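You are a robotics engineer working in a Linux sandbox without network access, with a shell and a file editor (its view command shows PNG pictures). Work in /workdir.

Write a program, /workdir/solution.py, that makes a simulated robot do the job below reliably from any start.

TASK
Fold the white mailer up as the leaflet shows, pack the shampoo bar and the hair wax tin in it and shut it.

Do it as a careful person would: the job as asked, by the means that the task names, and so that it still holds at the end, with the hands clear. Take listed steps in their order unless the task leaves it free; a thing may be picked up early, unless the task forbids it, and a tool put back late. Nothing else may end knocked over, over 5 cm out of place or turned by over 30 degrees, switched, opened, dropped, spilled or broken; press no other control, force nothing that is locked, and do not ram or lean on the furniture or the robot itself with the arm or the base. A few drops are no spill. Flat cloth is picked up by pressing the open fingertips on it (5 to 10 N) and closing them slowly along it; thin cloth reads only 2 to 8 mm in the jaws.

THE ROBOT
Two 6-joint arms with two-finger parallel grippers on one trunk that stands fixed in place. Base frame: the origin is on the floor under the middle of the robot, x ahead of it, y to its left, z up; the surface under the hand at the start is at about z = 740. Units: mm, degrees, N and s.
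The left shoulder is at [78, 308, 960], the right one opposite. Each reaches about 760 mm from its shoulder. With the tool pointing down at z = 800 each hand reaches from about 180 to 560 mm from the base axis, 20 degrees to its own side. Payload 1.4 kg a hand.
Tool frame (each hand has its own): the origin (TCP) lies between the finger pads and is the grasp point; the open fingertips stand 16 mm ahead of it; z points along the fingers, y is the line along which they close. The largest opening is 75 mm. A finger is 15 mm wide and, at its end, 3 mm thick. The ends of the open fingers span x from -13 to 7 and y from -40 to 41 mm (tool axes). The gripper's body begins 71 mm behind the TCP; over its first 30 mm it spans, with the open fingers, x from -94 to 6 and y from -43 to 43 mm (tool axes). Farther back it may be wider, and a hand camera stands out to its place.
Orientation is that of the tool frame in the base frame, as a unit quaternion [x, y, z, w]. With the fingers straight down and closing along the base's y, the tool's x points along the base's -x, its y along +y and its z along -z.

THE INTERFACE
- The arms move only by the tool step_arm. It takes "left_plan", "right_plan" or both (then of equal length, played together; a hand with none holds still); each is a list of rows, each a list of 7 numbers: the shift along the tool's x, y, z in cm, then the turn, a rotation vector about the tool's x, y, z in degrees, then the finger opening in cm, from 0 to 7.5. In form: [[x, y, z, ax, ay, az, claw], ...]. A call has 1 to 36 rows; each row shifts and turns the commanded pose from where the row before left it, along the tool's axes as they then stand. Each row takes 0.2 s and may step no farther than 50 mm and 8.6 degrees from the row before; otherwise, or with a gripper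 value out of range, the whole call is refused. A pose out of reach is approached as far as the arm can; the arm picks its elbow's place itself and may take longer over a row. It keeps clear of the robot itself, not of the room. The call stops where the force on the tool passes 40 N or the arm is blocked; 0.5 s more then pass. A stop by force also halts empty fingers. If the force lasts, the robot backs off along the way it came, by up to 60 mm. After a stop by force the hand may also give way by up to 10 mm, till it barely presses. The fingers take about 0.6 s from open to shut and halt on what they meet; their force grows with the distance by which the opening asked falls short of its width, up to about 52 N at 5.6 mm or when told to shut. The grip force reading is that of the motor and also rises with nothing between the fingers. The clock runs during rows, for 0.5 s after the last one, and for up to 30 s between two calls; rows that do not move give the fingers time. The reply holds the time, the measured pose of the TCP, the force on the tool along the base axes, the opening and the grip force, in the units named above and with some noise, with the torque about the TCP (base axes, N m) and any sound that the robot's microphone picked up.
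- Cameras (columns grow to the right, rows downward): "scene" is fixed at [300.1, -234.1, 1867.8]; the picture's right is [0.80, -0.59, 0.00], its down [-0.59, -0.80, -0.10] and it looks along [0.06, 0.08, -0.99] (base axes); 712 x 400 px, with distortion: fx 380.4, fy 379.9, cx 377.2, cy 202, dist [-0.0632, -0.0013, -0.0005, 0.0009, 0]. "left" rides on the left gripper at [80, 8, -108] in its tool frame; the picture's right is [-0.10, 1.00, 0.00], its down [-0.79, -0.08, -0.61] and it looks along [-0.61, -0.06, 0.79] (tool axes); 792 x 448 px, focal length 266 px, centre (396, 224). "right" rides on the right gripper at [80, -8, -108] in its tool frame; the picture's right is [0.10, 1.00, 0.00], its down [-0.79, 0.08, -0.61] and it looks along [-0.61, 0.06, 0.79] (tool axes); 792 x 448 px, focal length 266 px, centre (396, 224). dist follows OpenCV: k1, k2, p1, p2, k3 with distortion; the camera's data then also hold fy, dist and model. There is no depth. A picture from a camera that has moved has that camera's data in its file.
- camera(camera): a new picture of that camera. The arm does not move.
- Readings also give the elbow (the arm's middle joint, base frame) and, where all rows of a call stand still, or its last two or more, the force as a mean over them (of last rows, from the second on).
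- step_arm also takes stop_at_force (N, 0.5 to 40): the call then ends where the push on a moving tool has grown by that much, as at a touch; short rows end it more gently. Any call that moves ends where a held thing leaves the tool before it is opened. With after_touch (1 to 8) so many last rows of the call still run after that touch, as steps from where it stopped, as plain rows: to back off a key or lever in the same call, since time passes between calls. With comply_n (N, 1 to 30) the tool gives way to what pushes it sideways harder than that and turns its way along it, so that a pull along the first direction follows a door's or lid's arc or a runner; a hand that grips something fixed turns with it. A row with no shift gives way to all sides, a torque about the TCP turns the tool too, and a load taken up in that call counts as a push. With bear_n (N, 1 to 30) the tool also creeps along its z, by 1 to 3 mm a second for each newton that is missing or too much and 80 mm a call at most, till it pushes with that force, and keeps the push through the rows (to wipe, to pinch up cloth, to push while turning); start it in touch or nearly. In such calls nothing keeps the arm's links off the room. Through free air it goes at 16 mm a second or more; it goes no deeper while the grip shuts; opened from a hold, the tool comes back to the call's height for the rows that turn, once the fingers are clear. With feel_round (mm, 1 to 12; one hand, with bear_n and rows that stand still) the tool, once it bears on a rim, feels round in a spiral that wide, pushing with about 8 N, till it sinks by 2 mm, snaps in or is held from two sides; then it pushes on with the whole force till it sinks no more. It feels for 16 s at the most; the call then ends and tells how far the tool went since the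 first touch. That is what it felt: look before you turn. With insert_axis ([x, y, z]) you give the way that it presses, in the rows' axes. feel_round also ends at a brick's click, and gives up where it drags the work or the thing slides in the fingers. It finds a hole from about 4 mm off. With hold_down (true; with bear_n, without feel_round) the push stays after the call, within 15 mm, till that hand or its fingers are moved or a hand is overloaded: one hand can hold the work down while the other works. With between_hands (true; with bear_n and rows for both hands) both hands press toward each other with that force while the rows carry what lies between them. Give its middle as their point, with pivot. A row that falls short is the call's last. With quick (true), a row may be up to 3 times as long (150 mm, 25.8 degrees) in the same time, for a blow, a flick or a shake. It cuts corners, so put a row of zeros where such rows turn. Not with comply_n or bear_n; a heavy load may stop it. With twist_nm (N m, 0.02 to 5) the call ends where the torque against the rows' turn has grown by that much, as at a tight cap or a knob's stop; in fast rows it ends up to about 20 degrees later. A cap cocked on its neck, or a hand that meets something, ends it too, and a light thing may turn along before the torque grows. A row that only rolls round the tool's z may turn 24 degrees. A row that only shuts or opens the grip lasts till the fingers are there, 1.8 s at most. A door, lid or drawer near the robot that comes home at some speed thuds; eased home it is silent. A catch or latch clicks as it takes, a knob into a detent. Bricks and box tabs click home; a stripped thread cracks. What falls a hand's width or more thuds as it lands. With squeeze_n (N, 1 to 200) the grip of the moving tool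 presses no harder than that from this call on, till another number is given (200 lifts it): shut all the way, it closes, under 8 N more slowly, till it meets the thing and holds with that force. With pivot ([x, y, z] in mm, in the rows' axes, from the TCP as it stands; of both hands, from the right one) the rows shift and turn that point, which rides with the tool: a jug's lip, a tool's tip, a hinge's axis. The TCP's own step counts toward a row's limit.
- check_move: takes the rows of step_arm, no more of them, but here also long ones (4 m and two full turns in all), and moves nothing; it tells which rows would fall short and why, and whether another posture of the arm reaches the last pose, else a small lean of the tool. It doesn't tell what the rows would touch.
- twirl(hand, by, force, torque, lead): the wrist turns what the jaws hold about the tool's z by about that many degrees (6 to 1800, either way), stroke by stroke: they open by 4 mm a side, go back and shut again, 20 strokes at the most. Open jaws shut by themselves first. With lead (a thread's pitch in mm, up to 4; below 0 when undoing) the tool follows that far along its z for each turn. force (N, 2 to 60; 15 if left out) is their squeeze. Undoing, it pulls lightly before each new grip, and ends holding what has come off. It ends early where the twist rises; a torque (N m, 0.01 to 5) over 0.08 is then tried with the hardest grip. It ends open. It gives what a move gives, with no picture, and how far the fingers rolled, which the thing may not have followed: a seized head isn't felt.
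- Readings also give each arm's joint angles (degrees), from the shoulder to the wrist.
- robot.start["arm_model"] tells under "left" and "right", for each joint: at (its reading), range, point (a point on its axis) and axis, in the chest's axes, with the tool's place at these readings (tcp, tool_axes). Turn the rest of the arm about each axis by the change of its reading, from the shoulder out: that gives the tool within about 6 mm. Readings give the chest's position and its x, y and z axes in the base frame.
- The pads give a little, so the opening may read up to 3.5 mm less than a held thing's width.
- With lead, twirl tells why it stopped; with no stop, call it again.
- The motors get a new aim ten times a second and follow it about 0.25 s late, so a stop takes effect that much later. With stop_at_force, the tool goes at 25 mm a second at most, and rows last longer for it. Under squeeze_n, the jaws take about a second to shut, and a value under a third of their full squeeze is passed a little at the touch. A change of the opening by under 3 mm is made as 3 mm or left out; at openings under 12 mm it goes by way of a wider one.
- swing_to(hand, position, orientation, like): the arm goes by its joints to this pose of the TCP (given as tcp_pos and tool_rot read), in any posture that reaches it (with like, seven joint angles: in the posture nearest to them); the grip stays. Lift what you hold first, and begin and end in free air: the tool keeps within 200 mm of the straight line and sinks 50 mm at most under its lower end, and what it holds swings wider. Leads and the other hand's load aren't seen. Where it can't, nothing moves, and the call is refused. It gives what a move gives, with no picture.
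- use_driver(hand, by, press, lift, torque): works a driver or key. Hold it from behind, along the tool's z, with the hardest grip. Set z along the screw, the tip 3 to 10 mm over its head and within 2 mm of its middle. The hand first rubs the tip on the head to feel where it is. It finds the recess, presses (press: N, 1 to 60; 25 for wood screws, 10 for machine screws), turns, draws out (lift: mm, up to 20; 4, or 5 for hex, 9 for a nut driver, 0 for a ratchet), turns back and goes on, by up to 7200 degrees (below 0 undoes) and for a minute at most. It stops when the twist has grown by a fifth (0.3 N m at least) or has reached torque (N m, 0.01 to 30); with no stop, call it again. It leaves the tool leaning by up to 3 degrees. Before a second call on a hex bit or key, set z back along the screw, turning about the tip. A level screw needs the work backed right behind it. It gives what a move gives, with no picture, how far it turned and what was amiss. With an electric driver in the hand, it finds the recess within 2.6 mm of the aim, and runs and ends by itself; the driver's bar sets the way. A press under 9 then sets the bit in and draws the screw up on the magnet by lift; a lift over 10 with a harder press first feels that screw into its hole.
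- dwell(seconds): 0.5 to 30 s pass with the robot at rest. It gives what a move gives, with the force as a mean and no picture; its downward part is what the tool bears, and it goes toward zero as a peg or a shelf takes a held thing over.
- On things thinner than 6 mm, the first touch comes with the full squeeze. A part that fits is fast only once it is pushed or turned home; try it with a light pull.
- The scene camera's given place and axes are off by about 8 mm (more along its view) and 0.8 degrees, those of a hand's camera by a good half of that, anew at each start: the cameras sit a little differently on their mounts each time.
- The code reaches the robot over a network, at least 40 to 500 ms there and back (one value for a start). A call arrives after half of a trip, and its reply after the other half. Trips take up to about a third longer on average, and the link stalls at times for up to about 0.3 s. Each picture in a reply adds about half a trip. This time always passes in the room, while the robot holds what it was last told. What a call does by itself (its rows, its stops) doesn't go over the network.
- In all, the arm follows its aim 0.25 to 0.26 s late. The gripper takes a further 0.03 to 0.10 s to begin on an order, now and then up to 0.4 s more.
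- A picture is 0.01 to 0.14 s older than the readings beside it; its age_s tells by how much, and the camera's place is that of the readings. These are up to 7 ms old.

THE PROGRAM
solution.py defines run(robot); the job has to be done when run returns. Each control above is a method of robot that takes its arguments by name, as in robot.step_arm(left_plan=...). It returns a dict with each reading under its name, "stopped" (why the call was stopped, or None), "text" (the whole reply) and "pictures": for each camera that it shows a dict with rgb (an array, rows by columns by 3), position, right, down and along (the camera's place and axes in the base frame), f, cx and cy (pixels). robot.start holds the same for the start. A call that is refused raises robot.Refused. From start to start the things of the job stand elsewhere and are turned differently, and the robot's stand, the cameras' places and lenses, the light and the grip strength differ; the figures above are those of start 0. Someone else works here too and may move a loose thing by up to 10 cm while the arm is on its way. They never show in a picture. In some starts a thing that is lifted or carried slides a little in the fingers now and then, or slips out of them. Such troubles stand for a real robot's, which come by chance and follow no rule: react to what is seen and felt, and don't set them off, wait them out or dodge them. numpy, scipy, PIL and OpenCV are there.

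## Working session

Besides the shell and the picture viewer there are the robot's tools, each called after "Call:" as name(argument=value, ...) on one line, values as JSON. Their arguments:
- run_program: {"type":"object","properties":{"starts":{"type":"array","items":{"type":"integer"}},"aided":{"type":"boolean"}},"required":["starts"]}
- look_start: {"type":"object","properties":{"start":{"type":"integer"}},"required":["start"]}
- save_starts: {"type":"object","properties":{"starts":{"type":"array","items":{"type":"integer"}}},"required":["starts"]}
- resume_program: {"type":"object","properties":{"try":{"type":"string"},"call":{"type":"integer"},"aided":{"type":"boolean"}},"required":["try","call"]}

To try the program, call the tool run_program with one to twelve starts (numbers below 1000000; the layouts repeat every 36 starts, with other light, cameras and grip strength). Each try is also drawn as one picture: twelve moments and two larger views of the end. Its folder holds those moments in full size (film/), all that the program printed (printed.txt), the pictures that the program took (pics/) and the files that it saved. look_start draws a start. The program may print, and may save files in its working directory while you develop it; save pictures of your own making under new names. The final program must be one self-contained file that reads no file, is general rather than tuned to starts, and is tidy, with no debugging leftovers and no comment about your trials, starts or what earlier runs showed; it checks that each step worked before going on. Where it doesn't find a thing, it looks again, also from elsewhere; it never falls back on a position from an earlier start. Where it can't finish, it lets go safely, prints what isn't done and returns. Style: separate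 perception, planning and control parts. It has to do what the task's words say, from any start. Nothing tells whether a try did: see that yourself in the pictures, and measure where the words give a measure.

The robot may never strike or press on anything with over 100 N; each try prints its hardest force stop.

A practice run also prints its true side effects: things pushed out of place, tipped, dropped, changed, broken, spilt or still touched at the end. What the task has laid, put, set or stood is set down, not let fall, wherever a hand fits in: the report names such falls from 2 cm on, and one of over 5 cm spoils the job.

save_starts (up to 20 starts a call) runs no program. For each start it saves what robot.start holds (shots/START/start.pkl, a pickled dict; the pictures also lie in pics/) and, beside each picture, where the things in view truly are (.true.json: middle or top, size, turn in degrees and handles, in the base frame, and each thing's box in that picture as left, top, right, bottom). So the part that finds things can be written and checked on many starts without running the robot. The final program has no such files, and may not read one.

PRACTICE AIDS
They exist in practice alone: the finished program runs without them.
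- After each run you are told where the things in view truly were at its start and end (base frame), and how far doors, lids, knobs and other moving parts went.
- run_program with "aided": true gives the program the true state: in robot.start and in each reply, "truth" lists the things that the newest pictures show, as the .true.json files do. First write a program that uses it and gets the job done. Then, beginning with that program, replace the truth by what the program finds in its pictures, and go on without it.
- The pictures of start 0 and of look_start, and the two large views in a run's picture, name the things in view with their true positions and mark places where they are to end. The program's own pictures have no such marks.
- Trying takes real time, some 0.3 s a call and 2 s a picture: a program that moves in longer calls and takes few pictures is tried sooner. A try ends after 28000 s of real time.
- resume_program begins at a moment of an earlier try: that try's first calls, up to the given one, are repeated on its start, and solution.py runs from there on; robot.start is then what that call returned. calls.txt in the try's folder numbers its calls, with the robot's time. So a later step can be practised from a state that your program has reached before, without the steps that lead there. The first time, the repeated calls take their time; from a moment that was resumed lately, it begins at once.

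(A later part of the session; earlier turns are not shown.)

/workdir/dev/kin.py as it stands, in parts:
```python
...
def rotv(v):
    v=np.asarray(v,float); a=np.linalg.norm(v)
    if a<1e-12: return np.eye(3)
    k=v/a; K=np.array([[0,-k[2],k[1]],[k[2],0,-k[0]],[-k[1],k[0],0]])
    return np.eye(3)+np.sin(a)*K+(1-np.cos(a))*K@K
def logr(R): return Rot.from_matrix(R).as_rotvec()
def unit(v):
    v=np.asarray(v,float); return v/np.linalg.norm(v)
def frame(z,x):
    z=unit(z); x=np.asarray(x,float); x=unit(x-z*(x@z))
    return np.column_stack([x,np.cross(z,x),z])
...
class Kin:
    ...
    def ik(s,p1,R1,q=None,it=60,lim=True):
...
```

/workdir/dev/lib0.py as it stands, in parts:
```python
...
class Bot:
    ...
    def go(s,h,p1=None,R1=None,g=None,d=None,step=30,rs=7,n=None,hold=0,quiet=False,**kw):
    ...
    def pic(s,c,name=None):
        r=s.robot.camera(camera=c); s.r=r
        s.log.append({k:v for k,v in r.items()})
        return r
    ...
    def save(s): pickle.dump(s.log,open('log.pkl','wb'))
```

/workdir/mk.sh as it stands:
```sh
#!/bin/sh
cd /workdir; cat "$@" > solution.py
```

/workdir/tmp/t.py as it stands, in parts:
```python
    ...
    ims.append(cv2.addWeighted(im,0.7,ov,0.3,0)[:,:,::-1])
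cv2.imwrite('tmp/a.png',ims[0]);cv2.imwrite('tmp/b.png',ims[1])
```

Call:
run_program(starts=[25], aided=true)

```text
start 25: the program ran to its end; ended at 52 s after 30 calls; force stops 0; side effects: order box is still touched; picture: runs/007_start25/film.png
truly, at the start (base frame, mm): white mailer middle [420.0, -5.0, 741.0], turned 30.0 degrees; shampoo bar middle [601.0, 261.0, 750.0], turned -72.0 degrees; white mailer inside top [418.0, -1.0, 743.0], turned 30.0 degrees; hair wax tin middle [477.0, -329.0, 749.0], turned 31.0 degrees; white mailer tuck flap middle [300.0, 202.0, 741.0], turned to -0.0 degrees (shut 90.0, open 0.0); white mailer right lid wing middle [420.0, 183.0, 741.0], turned to 0.0 degrees (shut 90.0, open 0.0); white mailer lid middle [338.0, 136.0, 741.0], turned to -0.0 degrees (shut 90.0, open 0.0)
truly, at the end (base frame, mm): white mailer middle [420.0, -5.0, 741.0], turned 30.0 degrees; shampoo bar middle [601.0, 261.0, 750.0], turned -72.0 degrees; white mailer inside top [418.0, -2.0, 743.0], turned 30.0 degrees; hair wax tin middle [477.0, -329.0, 749.0], turned 31.0 degrees; white mailer back wall middle [379.0, 66.0, 741.0], turned to 0.0 degrees (shut 90.0, open 0.0); white mailer front wall middle [461.0, -76.0, 741.0], turned to -0.0 degrees (shut 90.0, open 0.0); white mailer left outer wall middle [322.0, -62.0, 741.0], turned to 0.0 degrees (shut 90.0, open 0.0); white mailer left back ear middle [291.0, 13.0, 741.0], turned to 0.0 degrees (shut 90.0, open 0.0); white mailer left front ear middle [372.0, -126.0, 742.0], turned to 0.0 degrees (shut 90.0, open 0.0); white mailer right back ear middle [469.0, 116.0, 741.0], turned to 0.0 degrees (shut 90.0, open 0.0); white mailer right outer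 wall middle [519.0, 52.0, 741.0], turned to 0.0 degrees (shut 90.0, open 0.0); white mailer lid middle [339.0, 135.0, 741.0], turned to -0.0 degrees (shut 90.0, open 0.0); white mailer left wall top middle [292.0, -79.0, 742.0], turned to -0.0 degrees (shut 90.0, open 0.0); white mailer right front ear middle [549.0, -24.0, 742.0], turned to -0.0 degrees (shut 90.0, open 0.0); white mailer left lid wing middle [257.0, 88.0, 741.0], turned to 0.0 degrees (shut 90.0, open 0.0); white mailer right wall top middle [548.0, 69.0, 742.0], turned to -0.0 degrees (shut 90.0, open 0.0)
truly, parts that move: white mailer tuck flap turns from 90 (shut) to 0 (open) degrees: -0 at the start, -0 to -0 on the way, -0 at the end; white mailer right lid wing turns from 90 (shut) to 0 (open) degrees: 0 at the start, 0 to 0 on the way, 0 at the end; white mailer lid turns from 90 (shut) to 0 (open) degrees: -0 at the start, -0 to -0 on the way, -0 at the end; white mailer back wall turns from 90 (shut) to 0 (open) degrees: -0 at the start, -0 to -0 on the way, 0 at the end; white mailer left back ear turns from 90 (shut) to 0 (open) degrees: 0 at the start, 0 to 0 on the way, 0 at the end; white mailer left outer wall turns from 90 (shut) to 0 (open) degrees: -0 at the start, -0 to -0 on the way, 0 at the end; white mailer front wall turns from 90 (shut) to 0 (open) degrees: 0 at the start, 0 to 0 on the way, -0 at the end; white mailer right back ear turns from 90 (shut) to 0 (open) degrees: 0 at the start, 0 to 0 on the way, 0 at the end
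0.6   7.8] [-1.  -1.9 -0.7] F [6.2, -2.7, 2.4] w 75.1 
   tip [ -25.8 -127.6    1.4]
   TRUTH M[420.0, -5.0, 741.0] yaw30.0 tilt0
t=19.7 right cmd [437.7 -95.5 769.4] err [ 11.1 -10.1   7.7] [-0.8 -2.2 -0.7] F [6.5, -2.2, 3.2] w 75.1 
   tip [ -24.8 -121.4    1.3]
   TRUTH M[420.0, -5.0, 741.0] yaw30.0 tilt0
t=20.9 right cmd [434.7 -90.3 770.4] err [11.1 -9.1  6.7] [-0.9 -2.2 -0.6] F [4.6, -2.0, 1.7] w 75.1 
   tip [ -24.3 -114.6    1.4]
   TRUTH M[420.0, -5.0, 741.0] yaw30.0 tilt0
t=22.4 right cmd [433.7 -88.6 774.4] err [ 9.7 -6.   2.9] [-0.9 -2.2 -0.1] F [9.4, -0.7, 1.0] w 75.1 
   tip [ -23.7 -109.2    1.6]
   TRUTH M[420.0, -5.0, 741.0] yaw30.0 tilt0
t=23.6 right cmd [433.7 -88.6 778.4] err [ 9.6 -6.1 -1. ] [-0.9 -2.2 -0.1] F [5.9, -0.5, 1.3] w 75.1 
   tip [ -23.9 -109.3    1.7]
   TRUTH M[420.0, -5.0, 741.0] yaw30.0 tilt0
t=24.7 right cmd [433.7 -88.6 782.4] err [ 8.1 -7.1 -4.4] [-1.1 -1.9 -0.1] F [1.6, -0.5, 0.1] w 75.1 
   tip [ -25.9 -109.4    2.3]
   TRUTH M[420.0, -5.0, 741.0] yaw30.0 tilt0
t=25.8 right cmd [432.7 -86.8 786.4] err [ 6.2 -6.9 -5.4] [-1.  -1.6  0. ] F [4.5, -1.3, -1.5] w 75.1 
   tip [ -27.5 -106.1    5.2]
   TRUTH M[420.0, -5.0, 741.0] yaw30.0 tilt0
t=27.0 right cmd [430.7 -83.4 792.4] err [ 0.3 -1.9 -4.8] [-0.6 -0.2  0.2] F [3.5, 0.5, -1.1] w 75.1 
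   tip [-30.7 -94.2  11.4]
   TRUTH M[420.0, -5.0, 741.0] yaw30.0 tilt0
t=28.4 right cmd [427.2 -77.3 798.4] err [ 0.3 -2.3 -4.3] [-0.6  0.1  0.1] F [-3.8, -1.2, -0.3] w 75.1 
   tip [-31.1 -87.4  17.9]
   TRUTH M[420.0, -5.0, 741.0] yaw30.0 tilt0
t=29.6 right cmd [422.2 -68.7 804.4] err [ 4.9 -8.9 -8.6] [-0.8 -0.5 -0.2] F [4.8, -2.3, -2.2] w 74.9 
   tip [-30.3 -85.8  19.8]
   TRUTH M[420.0, -5.0, 741.0] yaw30.0 tilt0
t=30.7 right cmd [417.2 -60.  808.4] err [ 10.  -17.7 -12.4] [-1.4 -1.2 -0.4] F [5.0, -4.3, -2.3] w 74.5 
   tip [-30.1 -86.5  20.2]
   TRUTH M[420.0, -5.0, 741.0] yaw30.0 tilt0
t=32.0 right cmd [412.2 -51.4 810.4] err [ 15.  -26.3 -14.4] [-1.4 -1.2 -0.4] F [5.4, -3.4, -1.8] w 74.5 
   tip [-30.1 -86.5  20.2]
   TRUTH M[420.0, -5.0, 741.0] yaw30.0 tilt0
t=32.9 right cmd [407.2 -42.7 810.4] err [ 20.  -34.9 -14.5] [-1.4 -1.2 -0.4] F [4.5, -4.6, -2.2] w 74.5 
   tip [-30.  -86.4  20.1]
   TRUTH M[420.0, -5.0, 741.0] yaw30.0 tilt0
t=36.7 right cmd [ 452.3 -120.6  810.4] err [  9.9 -19.1  -2.3] [-0.1 -0.1  0.1] F [-14.4, -1.2, 1.7] w 75.1 
   TRUTH M[420.0, -5.0, 741.0] yaw30.0 tilt0
   TRUTH M[420.0, -5.0, 741.0] yaw30.0 tilt0
   TRUTH M[420.0, -5.0, 741.0] yaw30.0 tilt0
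```

```bash
cd /workdir; cat > dev/mont.py <<'EOF'
import sys,glob,cv2,numpy as np,os
run=sorted(glob.glob('runs/%03d_*'%int(sys.argv[1])))[0]
sel=sys.argv[2:] 
fs=sorted(glob.glob(run+'/pics/*.png'))[3:]
cols=2
if sel and sel[0].startswith('c'): cols=int(sel[0][1:]); sel=sel[1:]
if sel and ':' in sel[0]:
    a,b=sel[0].split(':'); fs=fs[int(a) if a else None:int(b) if b else None]
elif sel: fs=[f for f in fs if any(os.path.basename(f).startswith(s) for s in sel)]
ims=[]
for f in fs:
    i=cv2.imread(f)
    if 'scene' not in f: i=i[::-1,::-1].copy()
    i=cv2.resize(i,(792,448)); cv2.putText(i,os.path.basename(f),(5,20),0,0.6,(0,0,255),2); ims.append(i)
while len(ims)%cols: ims.append(np.zeros_like(ims[0]))
im=np.vstack([np.hstack(ims[i:i+cols]) for i in range(0,len(ims),cols)])
s=min(1,1584/im.shape[1]); im=cv2.resize(im,None,fx=s,fy=s,interpolation=cv2.INTER_AREA)
cv2.imwrite('tmp/a.png',im); print([os.path.basename(f) for f in fs])
EOF
python3 dev/mont.py 7; head -20 runs/007_start25/printed.txt
```

```text
['007_right.png', '008_left.png', '015_left.png', '022_left.png', '026_left.png', '030_right.png', '031_left.png', '037_scene.png']
/workdir/runs/007_start25 True
t=4.3 left cmd [394.8  15.7 835.1] err [-2.7  3.4  0.8] [0.  0.3 0.1] F [-2.6, 2.8, 0.7] w 0.0 
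t=7.8 left cmd [394.8  15.7 730.1] err [ 0.3 -2.  26.8] [-0.4 -0.2  0.1] F [-5.9, 6.0, 14.6] w 0.0 
t=11.6 right cmd [ 452.3 -120.6  856.4] err [ 0.6 -1.   1.4] [-0.4 -0.3 -0.2] F [4.9, 0.3, -0.7] w 75.1 
t=14.6 right cmd [ 452.3 -120.6  769.4] err [ 2.9 -2.1  8.2] [-0.2 -0.6 -0.2] F [10.5, 0.5, 1.7] w 74.9 
t=16.4 right cmd [ 447.2 -111.9  769.4] err [ 6.9 -8.   7.9] [-0.4 -0.8 -0.9] F [4.5, -2.2, 2.3] w 75.1 
   tip [ -28.  -135.8    1.2]
   TRUTH M[420.0, -5.0, 741.0] yaw30.0 tilt0
t=17.5 right cmd [ 443.7 -105.9  769.4] err [  9.2 -10.6   7.7] [-1.  -1.6 -0.8] F [5.2, -3.5, 3.5] w 75.1 
   tip [ -27.1 -132.8    1.3]
   TRUTH M[420.0, -5.0, 741.0] yaw30.0 tilt0
t=18.6 right cmd [ 440.7 -100.7  769.4] err [ 10.5 -10.6   7.8] [-1.  -1.9 -0.7] F [6.2, -2.7, 2.4] w 75.1 
   tip [ -25.8 -127.6    1.4]
   TRUTH M[420.0, -5.0, 741.0] yaw30.0 tilt0
t=19.7 right cmd [437.7 -95.5 769.4] err [ 11.1 -10.1   7.7] [-0.8 -2.2 -0.7] F [6.5, -2.2, 3.2] w 75.1 
   tip [ -24.8 -121.4    1.3]
   TRUTH M[420.0, -5.0, 741.0] yaw30.0 tilt0
t=20.9 right cmd [434.7 -90.3 770.4] err [11.1 -9.1  6.7] [-0.9 -2.2 -0.6] F [4.6, -2.0, 1.7] w 75.1 
   tip [ -24.3 -114.6    1.4]
   TRUTH M[420.0, -5.0, 741.0] yaw30.0 tilt0
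```

View /workdir/tmp/a.png

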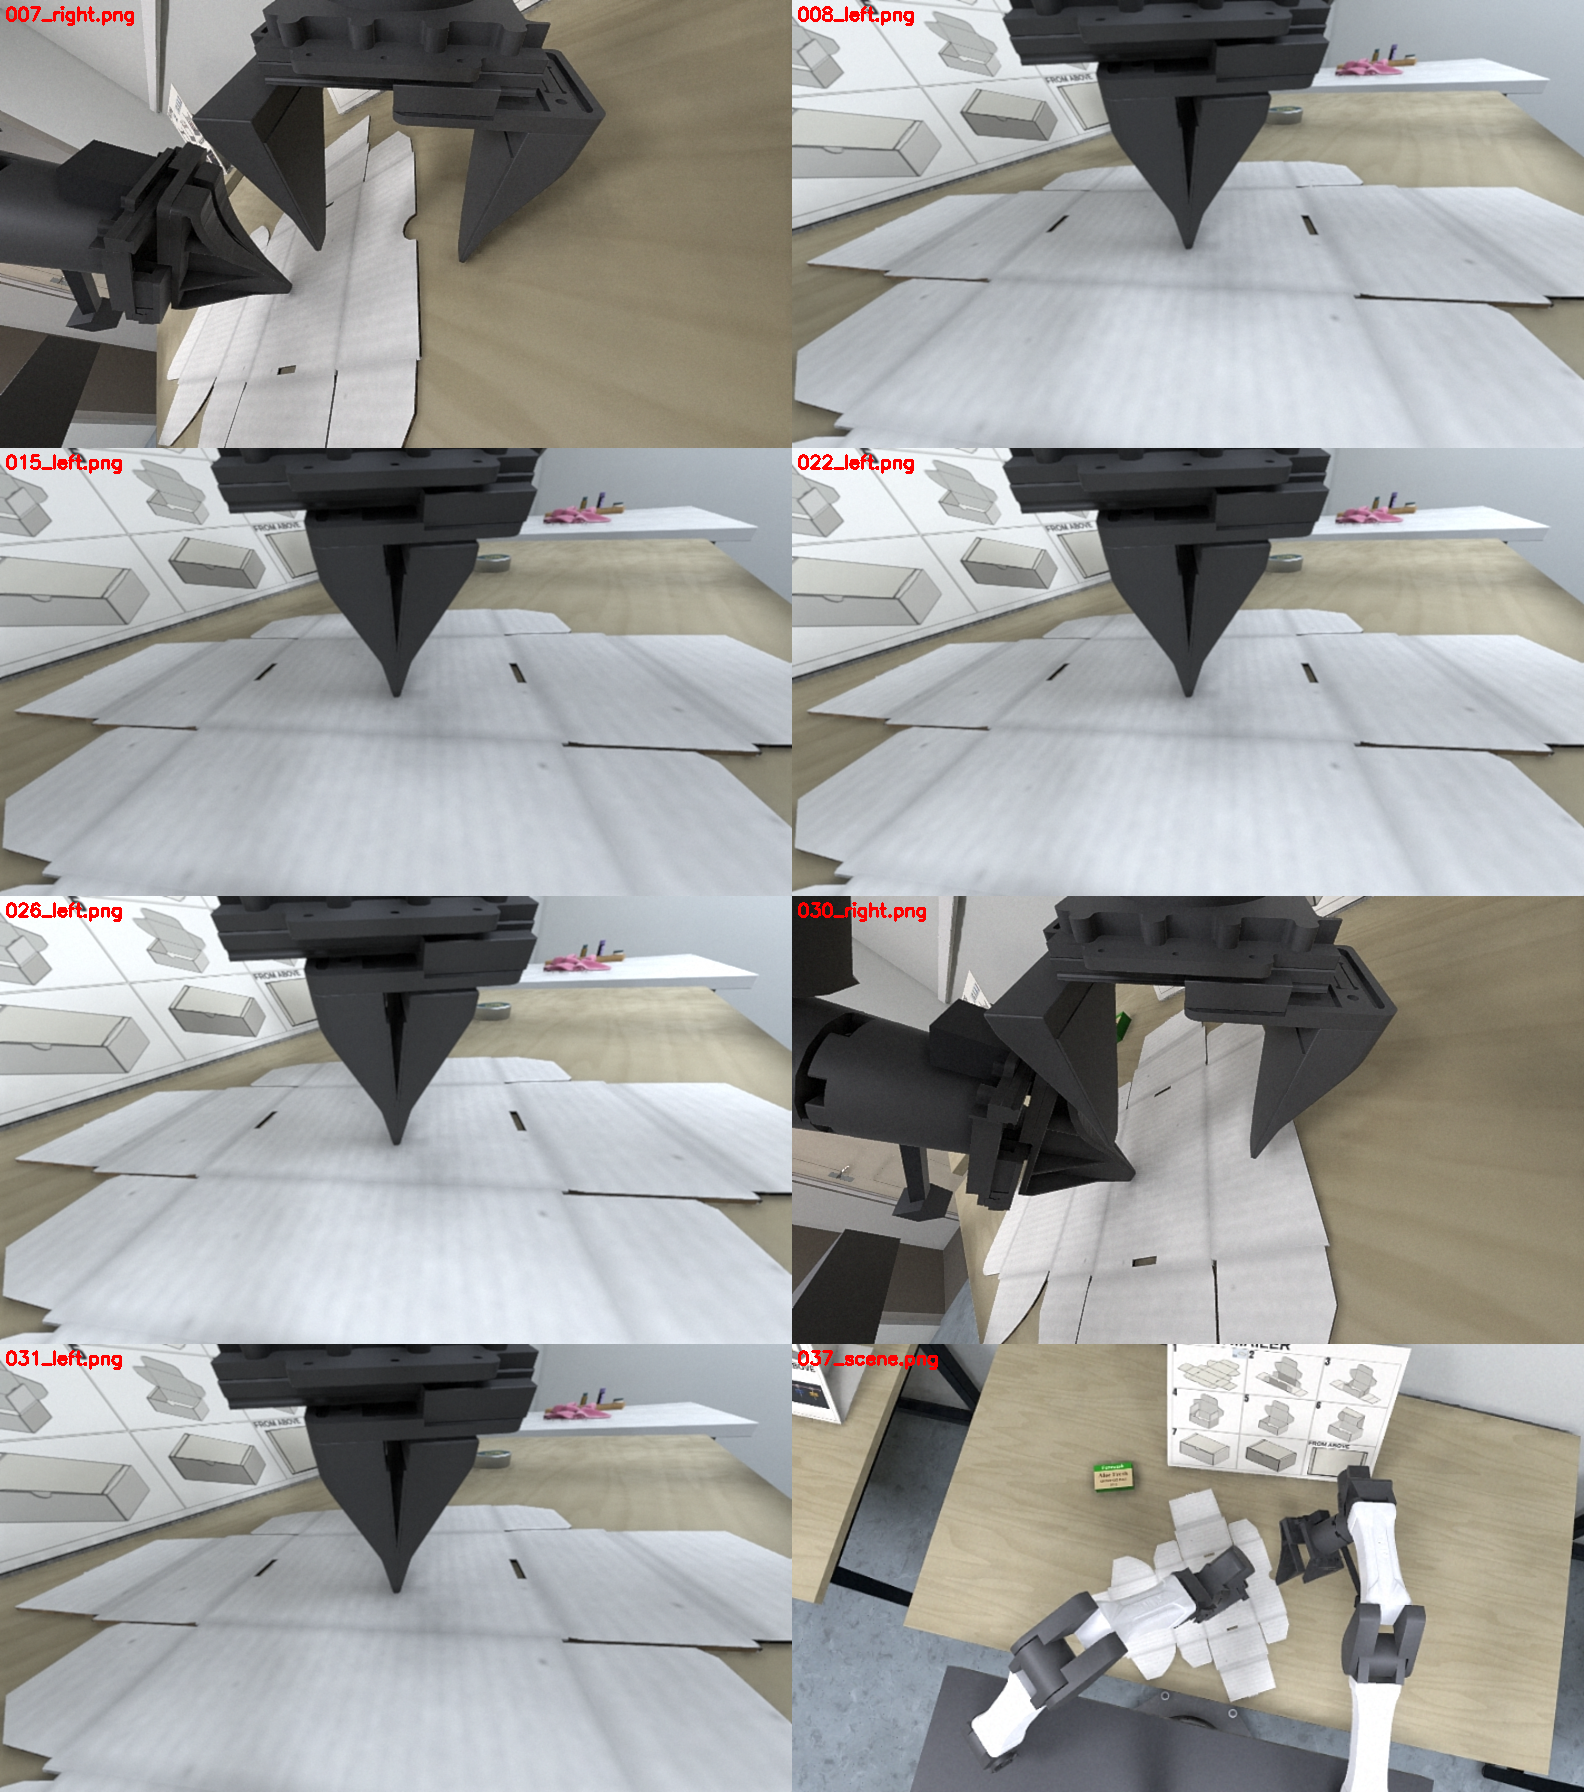

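```bash
cd /workdir; cat > tmp/t.py <<'EOF'
import sys; sys.path.insert(0,'dev')
from kin import *
import pickle
for s in range(0,36,2):
    r=pickle.load(open(f'shots/{s}/start.pkl','rb'))
    o=[]
    for h in('left','right'):
        c=r['pictures'][h]; p=np.array(r[h+'_tcp_pos']); R=Rot.from_quat(r[h+'_tool_rot']).as_matrix()
        o.append(f"{(R.T@(c['position']-p)).round(0)} {(R.T@c['along']).round(2)} f{c['f']} {c['cx']} {'dist' in c} {c['rgb'].shape[:2]}")
    c=r['pictures']['scene']
    print(s,*o,'| scene',c['position'].round(0),c['f'],c['along'].round(2))
EOF
python3 tmp/t.py
cat > dev/e3.py <<'EOF'
def run(robot):
    b=Bot(robot)
    rng=np.random.default_rng(1)
    m=[t for t in robot.start['truth'] if t['name']=='white mailer'][0]
    C=np.array(m['centre'])+rotv([0,0,np.radians(m['yaw'])])@[0,50,0]
    for h,sg in(('right',-1),('left',1)):
        k=Kin(robot.start,h); home=b.cmd[h]; q=k.at
        if h=='right': b.go('left',[300,420,950],frame([0,0,-1],[-1,0,0]))
        n=0
        while n<22:
            p=np.array([rng.uniform(260,500),sg*rng.uniform(-80,260),rng.uniform(800,930)])
            a=rng.uniform(0,2*np.pi); t=np.radians(rng.uniform(0,50)); z=[np.sin(t)*np.cos(a),np.sin(t)*np.sin(a),-np.cos(t)]
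            a=rng.uniform(0,2*np.pi); R=frame(z,[np.cos(a),np.sin(a),0])
            cam=p+R@[80,0,-108]
            if cam[2]<p[2]+40 or cam[0]<230 or cam[0]>560: continue
            if unit(C-cam)@(R@unit([-0.4,0,1]))<0.85: continue
            ok=True; qq=q; p0,R0=b.cmd[h]; rv=logr(R0.T@R)
            for u in np.linspace(0,1,8)[1:]:
                qq,e=k.ik(p0+u*(p-p0),R0@rotv(rv*u),qq)
                if e>0.5 or (np.minimum(qq-k.rng[:,0],k.rng[:,1]-qq)<0.1).any(): ok=False;break
            if not ok: continue
            q=qq; n+=1
            b.go(h,p,R,g=[0,7.5,3][n%3]); b.pic(h)
        b.go(h,[300,sg*330,930],frame([0,0,-1],[-1,0,0]))
    b.pic('scene')
    b.log.append({k:v for k,v in robot.start.items() if k!='pictures'})
    b.save()
EOF
./mk.sh dev/kin.py dev/lib0.py dev/e3.py
```

```text
0 [  79.    8. -108.] [-0.61 -0.06  0.79] f265.7 396.0 False (448, 792) [  80.   -8. -108.] [-0.61  0.06  0.79] f265.7 396.0 False (448, 792) | scene [ 300. -234. 1868.] 380.4 [ 0.06  0.08 -0.99]
2 [  80.    8. -108.] [-0.61 -0.06  0.79] f265.7 396.0 False (448, 792) [  79.   -8. -108.] [-0.61  0.06  0.79] f265.7 396.0 False (448, 792) | scene [ 212.  -58. 1777.] 483.3 [ 0.32  0.22 -0.92]
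4 [  80.    8. -108.] [-0.61 -0.06  0.79] f265.7 396.0 False (448, 792) [  80.   -7. -108.] [-0.61  0.06  0.79] f265.7 396.0 False (448, 792) | scene [ 279.  -63. 1751.] 427.4 [ 0.09  0.16 -0.98]
6 [  80.    8. -108.] [-0.61 -0.06  0.79] f265.7 396.0 False (448, 792) [  80.   -8. -109.] [-0.61  0.06  0.79] f265.7 396.0 False (448, 792) | scene [  20. -302. 2067.] 535.5 [ 0.29  0.15 -0.94]
8 [  80.    8. -108.] [-0.61 -0.06  0.79] f265.7 396.0 False (448, 792) [  80.   -8. -108.] [-0.61  0.06  0.79] f265.7 396.0 False (448, 792) | scene [ 222.   97. 1883.] 435.1 [ 0.19 -0.11 -0.97]
10 [  80.    8. -108.] [-0.61 -0.06  0.79] f265.7 396.0 False (448, 792) [  80.   -8. -108.] [-0.61  0.06  0.79] f265.7 396.0 False (448, 792) | scene [ 293.  227. 1826.] 535.5 [ 0.13 -0.28 -0.95]
12 [  80.    7. -108.] [-0.61 -0.06  0.79] f265.7 396.0 False (448, 792) [  80.   -7. -108.] [-0.61  0.06  0.79] f265.7 396.0 False (448, 792) | scene [ 167. -122. 1684.] 518.9 [ 0.39  0.16 -0.91]
14 [  80.    8. -108.] [-0.61 -0.06  0.79] f265.7 396.0 False (448, 792) [  80.   -7. -108.] [-0.61  0.06  0.79] f265.7 396.0 False (448, 792) | scene [  85.   68. 1815.] 535.5 [ 0.38 -0.1  -0.92]
16 [  80.    8. -108.] [-0.61 -0.06  0.79] f265.7 396.0 False (448, 792) [  78.   -8. -106.] [-0.61  0.06  0.79] f265.7 396.0 False (448, 792) | scene [ 231.  -43. 1861.] 506.1 [ 0.18  0.14 -0.97]
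18 [  80.    8. -108.] [-0.61 -0.06  0.79] f265.7 396.0 False (448, 792) [  81.   -8. -107.] [-0.61  0.06  0.79] f265.7 396.0 False (448, 792) | scene [ 151.  821. 1866.] 535.5 [ 0.15 -0.58 -0.8 ]
20 [  80.    8. -108.] [-0.61 -0.06  0.79] f265.7 396.0 False (448, 792) [  80.   -7. -108.] [-0.61  0.06  0.79] f265.7 396.0 False (448, 792) | scene [  84.  130. 1814.] 437.9 [ 0.31 -0.13 -0.94]
22 [  80.    7. -108.] [-0.61 -0.06  0.79] f265.7 396.0 False (448, 792) [  80.   -8. -108.] [-0.61  0.06  0.79] f265.7 396.0 False (448, 792) | scene [  15. -216. 2143.] 535.5 [ 0.24  0.14 -0.96]
24 [  79.    7. -108.] [-0.61 -0.06  0.79] f265.7 396.0 False (448, 792) [  80.   -8. -108.] [-0.61  0.06  0.79] f265.7 396.0 False (448, 792) | scene [ 157. -247. 1840.] 395.2 [ 0.23  0.13 -0.97]
26 [  80.    8. -108.] [-0.61 -0.06  0.79] f265.7 396.0 False (448, 792) [  79.   -8. -108.] [-0.61  0.06  0.79] f265.7 396.0 False (448, 792) | scene [ 165.   14. 1803.] 496.5 [ 0.23 -0.04 -0.97]
28 [  80.    8. -108.] [-0.61 -0.06  0.79] f265.7 396.0 False (448, 792) [  80.   -8. -108.] [-0.61  0.06  0.79] f265.7 396.0 False (448, 792) | scene [ 314.  -16. 1842.] 453.9 [ 0.15  0.06 -0.99]
30 [  80.    8. -108.] [-0.61 -0.06  0.79] f265.7 396.0 False (448, 792) [  80.   -8. -108.] [-0.61  0.06  0.79] f265.7 396.0 False (448, 792) | scene [  63. -239. 1835.] 506.0 [ 0.21  0.29 -0.93]
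32 [  80.    8. -108.] [-0.61 -0.06  0.79] f265.7 396.0 False (448, 792) [  80.   -8. -108.] [-0.61  0.06  0.79] f265.7 396.0 False (448, 792) | scene [  82. -180. 2143.] 535.5 [ 0.28  0.25 -0.93]
34 [  79.    7. -108.] [-0.61 -0.06  0.79] f265.7 396.0 False (448, 792) [  80.   -8. -108.] [-0.61  0.06  0.79] f265.7 396.0 False (448, 792) | scene [ 286. -346. 1760.] 478.2 [ 0.14  0.26 -0.95]
```

Call:
run_program(starts=[25,1,10], aided=true)

```text
start 25: the program ran to its end; ended at 177 s after 92 calls; force stops 0; side effects: none; picture: runs/008_start25/film.png
truly, at the start (base frame, mm): white mailer middle [420.0, -5.0, 741.0], turned 30.0 degrees; shampoo bar middle [601.0, 261.0, 750.0], turned -72.0 degrees; white mailer inside top [418.0, -1.0, 743.0], turned 30.0 degrees; hair wax tin middle [477.0, -329.0, 749.0], turned 31.0 degrees; white mailer tuck flap middle [300.0, 202.0, 741.0], turned to -0.0 degrees (shut 90.0, open 0.0); white mailer right lid wing middle [420.0, 183.0, 741.0], turned to 0.0 degrees (shut 90.0, open 0.0); white mailer lid middle [338.0, 136.0, 741.0], turned to -0.0 degrees (shut 90.0, open 0.0)
truly, at the end (base frame, mm): white mailer middle [420.0, -5.0, 741.0], turned 30.0 degrees; shampoo bar middle [601.0, 261.0, 750.0], turned -72.0 degrees; white mailer inside top [418.0, -1.0, 743.0], turned 30.0 degrees; hair wax tin middle [477.0, -329.0, 749.0], turned 31.0 degrees; white mailer tuck flap middle [300.0, 202.0, 741.0], turned to -0.0 degrees (shut 90.0, open 0.0); white mailer right lid wing middle [420.0, 183.0, 741.0], turned to 0.0 degrees (shut 90.0, open 0.0); white mailer lid middle [338.0, 136.0, 741.0], turned to -0.0 degrees (shut 90.0, open 0.0); white mailer left inner wall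 middle [263.0, -95.0, 741.0], turned to -0.0 degrees (shut 90.0, open 0.0); white mailer left front ear middle [371.0, -126.0, 741.0], turned to -0.0 degrees (shut 90.0, open 0.0); white mailer left wall top middle [292.0, -79.0, 741.0], turned to -0.0 degrees (shut 90.0, open 0.0); white mailer left lid wing middle [257.0, 89.0, 741.0], turned to 0.0 degrees (shut 90.0, open 0.0); white mailer left outer wall middle [321.0, -62.0, 741.0], turned to -0.0 degrees (shut 90.0, open 0.0); white mailer right back ear middle [468.0, 116.0, 741.0], turned to 0.0 degrees (shut 90.0, open 0.0); white mailer back wall middle [379.0, 66.0, 741.0], turned to -0.0 degrees (shut 90.0, open 0.0); white mailer left back ear middle [291.0, 14.0, 741.0], turned to 0.0 degrees (shut 90.0, open 0.0); white mailer front wall middle [461.0, -75.0, 741.0], turned to 0.0 degrees (shut 90.0, open 0.0)
truly, parts that move: white mailer tuck flap turns from 90 (shut) to 0 (open) degrees: -0 at the start, -0 to -0 on the way, -0 at the end; white mailer right lid wing turns from 90 (shut) to 0 (open) degrees: 0 at the start, 0 to 0 on the way, 0 at the end; white mailer lid turns from 90 (shut) to 0 (open) degrees: -0 at the start, -0 to -0 on the way, -0 at the end; white mailer left lid wing turns from 90 (shut) to 0 (open) degrees: 0 at the start, 0 to 0 on the way, 0 at the end; white mailer right back ear turns from 90 (shut) to 0 (open) degrees: 0 at the start, 0 to 0 on the way, 0 at the end; white mailer back wall turns from 90 (shut) to 0 (open) degrees: -0 at the start, -0 to -0 on the way, -0 at the end; white mailer left inner wall turns from 90 (shut) to 0 (open) degrees: -0 at the start, -0 to -0 on the way, -0 at the end; white mailer left wall top turns from 90 (shut) to 0 (open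) degrees: -0 at the start, -0 to -0 on the way, -0 at the end
] err [ -4.9 -32.9 -15.2] [  6.1   4.3 -16.9] F [-4.0, 0.3, 0.2] w 75.1 
t=90.7 right cmd [ 300. -330.  930.] err [-90.9  -6.9 -39.2] [  6.3   4.5 -17.4] F [3.0, -0.1, 0.6] w 75.1 
t=95.8 left cmd [452.2  33.1 844.2] err [-1.2  0.1 -0.6] [-0.   0.2  0.3] F [3.5, -3.8, -1.0] w 75.1 
t=98.0 left cmd [380.7 -53.7 921.4] err [0.2 0.9 0.1] [0.4 0.  0.2] F [3.6, -6.0, 0.6] w 29.5 
t=101.5 left cmd [461.3 172.2 926.3] err [-1.4  0.   1. ] [ 0.3 -0.2 -0.5] F [-2.5, 1.5, -1.7] w 0.0 
t=106.3 left cmd [405.4  -6.9 890.5] err [-0.5  2.5  0.5] [ 0.1 -0.  -0.3] F [-2.5, 5.5, -0.8] w 75.1 
t=111.2 left cmd [373.1 153.9 844.1] err [-0.5 -1.8  0. ] [0.  0.2 0.2] F [3.8, -4.6, -2.0] w 30.4 
t=115.9 left cmd [331.9  79.3 881.6] err [-1.5  0.1 -0.5] [ 0.2 -0.1 -0.8] F [-2.5, 1.0, 0.6] w 0.0 
t=121.8 left cmd [394.4 151.  841.5] err [-2.  -1.2 -1.7] [0.3 0.3 0.1] F [-3.5, 0.2, -0.8] w 75.1 
t=123.8 left cmd [496.2  96.8 919.9] err [-3.4 -0.6  0.8] [-0.2  0.  -0.4] F [-10.4, 6.0, -2.7] w 30.2 
t=128.9 left cmd [348.7 -35.8 859.4] err [ 0.8 -1.5  2.7] [-0.5 -0.1 -0.4] F [1.0, -0.1, 0.5] w 0.0 
t=133.0 left cmd [317.2 137.1 868.5] err [-1.2 -1.3  1.5] [-0.3 -0.2  0.1] F [-0.3, -0.7, 0.2] w 75.1 
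t=136.7 left cmd [373.5 115.9 847.2] err [-1.8 -0.6  1.1] [-0.3 -0.  -0.7] F [-2.7, 1.1, -1.0] w 30.4 
t=139.5 left cmd [431.7  86.9 887.7] err [-2.   2.6 -0.5] [0.1 0.2 0.4] F [-5.7, 2.7, -1.0] w 0.0 
t=142.4 left cmd [384.6 -17.6 830.9] err [1.6 1.2 1.9] [-0.2 -0.2  0. ] F [0.0, 0.3, 1.9] w 74.9 
t=146.3 left cmd [271.1  -1.2 872.5] err [-0.  -0.7 -3.3] [-0.2  0.4  0.6] F [3.0, -4.4, -0.3] w 30.2 
t=148.9 left cmd [370.7 191.6 885.3] err [-3.6 -2.7  0.7] [0.3 0.6 0.2] F [2.4, -4.1, 1.5] w 0.0 
t=154.0 left cmd [326.9  -2.  897. ] err [ 0.4  1.1 -1. ] [0.4 0.2 0. ] F [6.7, -5.5, 0.8] w 75.1 
t=156.8 left cmd [390.6  47.  897.5] err [-1.7  0.4  1. ] [-0.2  0.2  0.2] F [-7.6, 6.1, -2.2] w 30.2 
t=159.9 left cmd [316.1 227.4 836.4] err [-0.3 -2.5  0.5] [0.4 0.  0.1] F [5.0, -2.5, 0.1] w 0.0 
t=163.1 left cmd [419.1 -58.5 865.5] err [-2.7  2.8  1.7] [ 0.2 -0.1  0.4] F [-7.2, 8.8, -0.7] w 75.1 
t=165.7 left cmd [379.6 118.3 869.5] err [-0.6 -1.1 -2.1] [0.2 0.4 0. ] F [2.6, -3.3, -0.8] w 30.2 
t=169.8 left cmd [443.1  78.2 924.3] err [-1.4 -0.5  0.2] [ 0.6  0.  -0.4] F [-8.5, 3.5, -3.1] w 0.0 
t=173.5 left cmd [345.9  88.3 841.8] err [ 0.5 -0.1  1.3] [-0.1  0.  -0.1] F [0.0, 0.6, 0.9] w 75.1 
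t=176.4 left cmd [300. 330. 930.] err [-0.8  0.   0.3] [ 0.3 -0.3  0.1] F [-2.7, -0.4, -1.6] w 75.1

start 1: the program ran to its end; ended at 144 s after 92 calls; force stops 0; side effects: none; picture: runs/008_start1/film.png
truly, at the start (base frame, mm): white mailer middle [438.0, -46.0, 741.0], turned -85.0 degrees; shampoo bar middle [620.0, 158.0, 750.0], turned 40.0 degrees; white mailer inside top [442.0, -45.0, 743.0], turned -85.0 degrees; hair wax tin middle [585.0, -242.0, 749.0], turned 14.0 degrees; white mailer left front ear middle [349.0, 49.0, 741.0], turned to -0.0 degrees (shut 90.0, open 0.0); white mailer left inner wall middle [422.0, 134.0, 741.0], turned to -0.0 degrees (shut 90.0, open 0.0); white mailer left wall top middle [425.0, 101.0, 741.0], turned to -0.0 degrees (shut 90.0, open 0.0); white mailer left outer wall middle [428.0, 68.0, 741.0], turned to -0.0 degrees (shut 90.0, open 0.0); white mailer front wall middle [357.0, -53.0, 741.0], turned to 0.0 degrees (shut 90.0, open 0.0); white mailer left back ear middle [509.0, 64.0, 741.0], turned to 0.0 degrees (shut 90.0, open 0.0); white mailer back wall middle [520.0, -38.0, 741.0], turned to -0.0 degrees (shut 90.0, open 0.0); white mailer right front ear middle [368.0, -155.0, 741.0], turned to -0.0 degrees (shut 90.0, open 0.0); white mailer left lid wing middle [592.0, 63.0, 741.0], turned to 0.0 degrees (shut 90.0, open 0.0); white mailer right outer wall middle [449.0, -159.0, 741.0], turned to -0.0 degrees (shut 90.0, open 0.0); white mailer lid middle [600.0, -31.0, 741.0], turned to -0.0 degrees (shut 90.0, open 0.0); white mailer right inner wall middle [455.0, -226.0, 741.0], turned to -0.0 degrees (shut 90.0, open 0.0)
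truly, at the end (base frame, mm): white mailer middle [438.0, -46.0, 741.0], turned -85.0 degrees; shampoo bar middle [620.0, 158.0, 750.0], turned 40.0 degrees; white mailer inside top [442.0, -45.0, 743.0], turned -85.0 degrees; hair wax tin middle [585.0, -242.0, 749.0], turned 14.0 degrees; white mailer right front ear middle [368.0, -155.0, 741.0], turned to -0.0 degrees (shut 90.0, open 0.0); white mailer right inner wall middle [455.0, -226.0, 741.0], turned to -0.0 degrees (shut 90.0, open 0.0); white mailer right wall top middle [452.0, -193.0, 741.0], turned to -0.0 degrees (shut 90.0, open 0.0); white mailer right outer wall middle [449.0, -159.0, 741.0], turned to -0.0 degrees (shut 90.0, open 0.0); white mailer left inner wall middle [422.0, 134.0, 741.0], turned to -0.0 degrees (shut 90.0, open 0.0); white mailer left wall top middle [425.0, 101.0, 741.0], turned to -0.0 degrees (shut 90.0, open 0.0); white mailer front wall middle [357.0, -53.0, 741.0], turned to 0.0 degrees (shut 90.0, open 0.0); white mailer left front ear middle [349.0, 49.0, 741.0], turned to -0.0 degrees (shut 90.0, open 0.0); white mailer left outer wall middle [428.0, 68.0, 741.0], turned to -0.0 degrees (shut 90.0, open 0.0); white mailer right back ear middle [528.0, -140.0, 741.0], turned to 0.0 degrees (shut 90.0, open 0.0); white mailer left back ear middle [509.0, 64.0, 741.0], turned to 0.0 degrees (shut 90.0, open 0.0); white mailer back wall middle [520.0, -38.0, 741.0], turned to -0.0 degrees (shut 90.0, open 0.0)
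truly, parts that move: white mailer left front ear turns from 90 (shut) to 0 (open) degrees: -0 at the start, -0 to -0 on the way, -0 at the end; white mailer left inner wall turns from 90 (shut) to 0 (open) degrees: -0 at the start, -0 to -0 on the way, -0 at the end; white mailer left wall top turns from 90 (shut) to 0 (open) degrees: -0 at the start, -0 to -0 on the way, -0 at the end; white mailer left outer wall turns from 90 (shut) to 0 (open) degrees: -0 at the start, -0 to -0 on the way, -0 at the end; white mailer front wall turns from 90 (shut) to 0 (open) degrees: 0 at the start, 0 to 0 on the way, 0 at the end; white mailer left back ear turns from 90 (shut) to 0 (open) degrees: 0 at the start, 0 to 0 on the way, 0 at the end; white mailer back wall turns from 90 (shut) to 0 (open) degrees: -0 at the start, -0 to -0 on the way, -0 at the end; white mailer right front ear turns from 90 (shut) to 0 (open) degrees: -0 at the start, -0 to -0 on the way, -0 at the end
374.2 -20.8 875.3] err [1.  0.9 3.7] [ 0.7 -0.4 -0.4] F [5.0, 2.3, 0.7] w 74.3 
t=76.6 right cmd [ 300. -330.  930.] err [0.2 1.2 0.2] [ 0.3 -0.3 -0.2] F [-0.7, 0.0, -0.7] w 74.3 
t=80.6 left cmd [364.7 194.4 830.5] err [0.8 1.4 1.8] [ 0.1 -0.3  0.8] F [-2.0, 1.6, 2.2] w 75.0 
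t=82.6 left cmd [363.4  14.8 884.7] err [-1.   0.3 -0.8] [-0.3  0.3 -0.5] F [-1.1, 4.5, -0.2] w 29.5 
t=85.1 left cmd [363.8  12.9 844.6] err [ 0.7 -1.   2.1] [-0.6  0.3  0.1] F [0.4, -1.3, 2.7] w 0.0 
t=86.8 left cmd [452.2  33.1 844.2] err [-2.1 -1.4  1.5] [ 0.  -0.4 -0.1] F [-6.5, 7.6, 1.3] w 75.0 
t=88.5 left cmd [380.7 -53.7 921.4] err [-0.2 -0.9 -2.4] [0.1 0.3 0.2] F [3.3, -5.8, 0.0] w 29.5 
t=91.5 left cmd [461.3 172.2 926.3] err [-0.4 -2.1  1.9] [ 0.2 -0.3 -0.5] F [3.4, -1.0, 0.5] w 0.0 
t=96.0 left cmd [405.4  -6.9 890.5] err [0.2 2.5 1.2] [0.2 0.1 0.1] F [-6.1, 8.9, -2.4] w 75.0 
t=100.5 left cmd [373.1 153.9 844.1] err [-0.4 -1.3 -1. ] [0.2 0.2 0.1] F [1.9, -2.6, -1.4] w 29.5 
t=104.7 left cmd [331.9  79.3 881.6] err [ 0.1 -0.6  1.1] [ 0.1 -0.6 -0.6] F [1.0, -0.8, 2.5] w 0.0 
t=110.2 left cmd [394.4 151.  841.5] err [-1.6 -0.1 -0.4] [0.4 0.5 0.1] F [5.1, -2.9, -2.2] w 74.8 
t=111.9 left cmd [496.2  96.8 919.9] err [-1.4 -0.9  1.6] [ 0.  -0.  -0.2] F [-9.4, 5.3, -2.6] w 30.0 
t=115.8 left cmd [448.8 -61.4 829.4] err [-0.4  0.6 -1.9] [ 0.4  0.7 -0.1] F [3.4, -2.2, 0.1] w 0.0 
t=117.4 left cmd [348.7 -35.8 859.4] err [ 0.8 -2.7 -2.8] [-0.4  0.3 -0.4] F [-2.3, 3.3, -0.7] w 75.0 
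t=121.2 left cmd [497.6 221.  929.9] err [-1.9 -0.2 -3.5] [-0.1  0.7  0.3] F [-4.0, 0.1, -2.8] w 29.5 
t=123.3 left cmd [440.5  41.8 898.5] err [-2.4  0.6 -0.4] [-0.2  0.6  0. ] F [-2.8, 5.6, -0.4] w 0.0 
t=126.2 left cmd [431.7  86.9 887.7] err [-0.8 -0.5 -2.9] [ 0.4  0.2 -0.4] F [3.3, -2.1, 0.9] w 74.8 
t=128.7 left cmd [384.6 -17.6 830.9] err [0.6 0.2 3. ] [ 0.  -0.1 -0. ] F [1.4, -0.6, 2.1] w 30.2 
t=129.9 left cmd [326.9  -2.  897. ] err [ 1.8 -0.6 -0.4] [-0.2  0.4 -0.1] F [1.2, -0.7, -1.7] w 0.0 
t=132.4 left cmd [390.6  47.  897.5] err [-0.5 -1.5  0.4] [-0.2  0.4  0.2] F [-7.9, 8.8, -3.0] w 75.0 
t=136.1 left cmd [419.1 -58.5 865.5] err [0.7 1.4 1.3] [-0.1 -0.   0.4] F [-6.6, 10.0, -1.4] w 30.5 
t=138.0 left cmd [308.6 -48.7 817.9] err [ 0.2 -0.4 -2.6] [ 0.4  0.6 -0. ] F [1.5, -3.7, -0.5] w 0.0 
t=140.1 left cmd [379.6 118.3 869.5] err [-1.6 -3.4 -2.3] [-0.3  0.7  0. ] F [1.5, -3.3, 1.0] w 74.8 
t=144.3 left cmd [300. 330. 930.] err [-2.3 -0.4 -1. ] [ 0.5  0.2 -0.3] F [-5.7, -1.6, -2.9] w 74.8

start 10: the program ran to its end; ended at 164 s after 92 calls; force stops 0; side effects: none; picture: runs/008_start10/film.png
truly, at the start (base frame, mm): white mailer middle [439.0, -51.0, 741.0], turned 27.0 degrees; shampoo bar middle [548.0, 186.0, 750.0], turned -29.0 degrees; white mailer inside top [438.0, -48.0, 743.0], turned 27.0 degrees; hair wax tin middle [406.0, -292.0, 749.0], turned 165.0 degrees; white mailer left inner wall middle [279.0, -134.0, 741.0], turned to -0.0 degrees (shut 90.0, open 0.0); white mailer left wall top middle [308.0, -119.0, 741.0], turned to -0.0 degrees (shut 90.0, open 0.0); white mailer left outer wall middle [338.0, -103.0, 741.0], turned to -0.0 degrees (shut 90.0, open 0.0); white mailer left front ear middle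 [385.0, -170.0, 741.0], turned to -0.0 degrees (shut 90.0, open 0.0); white mailer left back ear middle [311.0, -27.0, 741.0], turned to 0.0 degrees (shut 90.0, open 0.0); white mailer front wall middle [477.0, -124.0, 741.0], turned to 0.0 degrees (shut 90.0, open 0.0); white mailer left lid wing middle [281.0, 50.0, 741.0], turned to 0.0 degrees (shut 90.0, open 0.0); white mailer back wall middle [402.0, 22.0, 741.0], turned to -0.0 degrees (shut 90.0, open 0.0); white mailer lid middle [365.0, 93.0, 741.0], turned to -0.0 degrees (shut 90.0, open 0.0); white mailer right front ear middle [567.0, -76.0, 741.0], turned to -0.0 degrees (shut 90.0, open 0.0); white mailer tuck flap middle [330.0, 161.0, 741.0], turned to -0.0 degrees (shut 90.0, open 0.0); white mailer right outer wall middle [541.0, 1.0, 741.0], turned to -0.0 degrees (shut 90.0, open 0.0)
truly, at the end (base frame, mm): white mailer middle [439.0, -51.0, 741.0], turned 27.0 degrees; shampoo bar middle [548.0, 186.0, 750.0], turned -29.0 degrees; white mailer inside top [438.0, -48.0, 743.0], turned 27.0 degrees; hair wax tin middle [406.0, -292.0, 749.0], turned 165.0 degrees; white mailer tuck flap middle [330.0, 161.0, 741.0], turned to -0.0 degrees (shut 90.0, open 0.0); white mailer left front ear middle [385.0, -170.0, 741.0], turned to -0.0 degrees (shut 90.0, open 0.0); white mailer left inner wall middle [279.0, -134.0, 741.0], turned to -0.0 degrees (shut 90.0, open 0.0); white mailer left wall top middle [308.0, -119.0, 741.0], turned to -0.0 degrees (shut 90.0, open 0.0); white mailer left outer wall middle [338.0, -103.0, 741.0], turned to -0.0 degrees (shut 90.0, open 0.0); white mailer right lid wing middle [449.0, 136.0, 741.0], turned to 0.0 degrees (shut 90.0, open 0.0); white mailer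 lid middle [365.0, 93.0, 741.0], turned to -0.0 degrees (shut 90.0, open 0.0); white mailer front wall middle [477.0, -124.0, 741.0], turned to 0.0 degrees (shut 90.0, open 0.0); white mailer left lid wing middle [281.0, 50.0, 741.0], turned to 0.0 degrees (shut 90.0, open 0.0); white mailer left back ear middle [311.0, -27.0, 741.0], turned to 0.0 degrees (shut 90.0, open 0.0); white mailer back wall middle [402.0, 22.0, 741.0], turned to -0.0 degrees (shut 90.0, open 0.0); white mailer right back ear middle [494.0, 67.0, 741.0], turned to 0.0 degrees (shut 90.0, open 0.0)
truly, parts that move: white mailer left inner wall turns from 90 (shut) to 0 (open) degrees: -0 at the start, -0 to -0 on the way, -0 at the end; white mailer left wall top turns from 90 (shut) to 0 (open) degrees: -0 at the start, -0 to -0 on the way, -0 at the end; white mailer left outer wall turns from 90 (shut) to 0 (open) degrees: -0 at the start, -0 to -0 on the way, -0 at the end; white mailer left front ear turns from 90 (shut) to 0 (open) degrees: -0 at the start, -0 to -0 on the way, -0 at the end; white mailer left back ear turns from 90 (shut) to 0 (open) degrees: 0 at the start, 0 to 0 on the way, 0 at the end; white mailer front wall turns from 90 (shut) to 0 (open) degrees: 0 at the start, 0 to 0 on the way, 0 at the end; white mailer left lid wing turns from 90 (shut) to 0 (open) degrees: 0 at the start, 0 to 0 on the way, 0 at the end; white mailer back wall turns from 90 (shut) to 0 (open) degrees: -0 at the start, -0 to -0 on the way, -0 at the end
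2 -20.8 875.3] err [-0.4  1.7  1.5] [ 0.2 -0.2  0.6] F [3.2, 2.4, 0.2] w 75.0 
t=84.7 right cmd [ 300. -330.  930.] err [ 1.7  0.6 -1.2] [ 0.3 -0.1  0.3] F [5.5, 0.4, 1.4] w 75.0 
t=88.7 left cmd [364.7 194.4 830.5] err [0.  1.6 1.1] [-0.   0.1  0.3] F [-3.4, 0.5, 2.0] w 75.0 
t=91.0 left cmd [363.4  14.8 884.7] err [-0.7  0.8  0.5] [-0.1 -0.  -0.3] F [-1.7, 5.4, -1.1] w 29.4 
t=93.7 left cmd [363.8  12.9 844.6] err [0.7 0.2 1.4] [-0.3  0.3  0.1] F [-0.7, 2.8, 1.1] w 0.0 
t=95.6 left cmd [452.2  33.1 844.2] err [-2.6  0.7  1.6] [-0.2 -0.3  0.1] F [-1.2, 1.7, 0.4] w 74.7 
t=97.6 left cmd [380.7 -53.7 921.4] err [-0.8  0.8 -3.3] [0.6 0.3 0.2] F [4.3, -7.3, 0.9] w 29.9 
t=100.9 left cmd [461.3 172.2 926.3] err [-1.6 -1.1 -1.3] [ 0.5  0.2 -0.6] F [0.3, -0.6, 0.1] w 0.0 
t=105.6 left cmd [405.4  -6.9 890.5] err [0.2 2.  0.9] [ 0.3 -0.1 -0.3] F [-6.2, 9.9, -2.8] w 75.0 
t=110.3 left cmd [373.1 153.9 844.1] err [-1.6 -0.4 -1.1] [ 0.4  0.3 -0.1] F [2.5, -4.2, 0.1] w 30.4 
t=114.9 left cmd [331.9  79.3 881.6] err [-1.7 -1.2  1. ] [-0.  -0.1 -0.4] F [6.5, -3.2, 0.5] w 0.0 
t=120.6 left cmd [394.4 151.  841.5] err [-1.7 -0.4 -0.3] [0.1 0.3 0.1] F [2.4, -3.0, -0.2] w 75.0 
t=122.5 left cmd [496.2  96.8 919.9] err [-1.  -0.9  3.1] [-0.4 -0.2 -0.4] F [-9.8, 4.0, -3.1] w 29.6 
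t=126.6 left cmd [448.8 -61.4 829.4] err [-1.4  1.5 -3.5] [ 0.4  0.7 -0.1] F [5.9, -3.1, -0.9] w 0.0 
t=128.4 left cmd [348.7 -35.8 859.4] err [ 0.8 -2.2 -0.2] [-0.3  0.2 -0.5] F [4.6, -5.2, -0.6] w 75.0 
t=132.3 left cmd [317.2 137.1 868.5] err [-0.6 -1.4  1.1] [-0.2 -0.3  0.2] F [3.7, -3.5, 0.2] w 29.6 
t=135.3 left cmd [440.5  41.8 898.5] err [-0.8  0.3  2.9] [-0.5  0.2  0.1] F [-1.7, 5.5, 0.4] w 0.0 
t=138.4 left cmd [431.7  86.9 887.7] err [-0.4 -0.7 -1.8] [ 0.3  0.2 -0.5] F [7.6, -4.6, 0.3] w 74.7 
t=141.1 left cmd [384.6 -17.6 830.9] err [0.7 0.8 3.1] [ 0.1 -0.4 -0.2] F [2.0, -0.3, 1.2] w 29.9 
t=146.2 left cmd [370.7 191.6 885.3] err [-1.9 -1.5 -1.6] [-0.1  0.5  0.1] F [3.5, -5.1, -0.4] w 0.0 
t=151.0 left cmd [326.9  -2.  897. ] err [-0.1  2.5 -1.9] [ 0.5  0.2 -0.1] F [2.0, -2.3, -0.4] w 74.7 
t=153.7 left cmd [390.6  47.  897.5] err [-2.1 -0.7  0.5] [-0.3 -0.1  0.2] F [-8.1, 7.8, -2.3] w 30.1 
t=157.6 left cmd [419.1 -58.5 865.5] err [0.4 2.1 1.5] [-0.1 -0.1  0.9] F [-5.7, 7.9, -0.8] w 0.0 
t=159.7 left cmd [308.6 -48.7 817.9] err [ 0.   0.  -2.2] [ 0.1  0.5 -0. ] F [2.7, -4.3, -1.1] w 74.7 
t=163.9 left cmd [300. 330. 930.] err [-3.3  0.2 -0.2] [0.2 0.1 0. ] F [-3.6, -0.7, -1.5] w 74.7
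```

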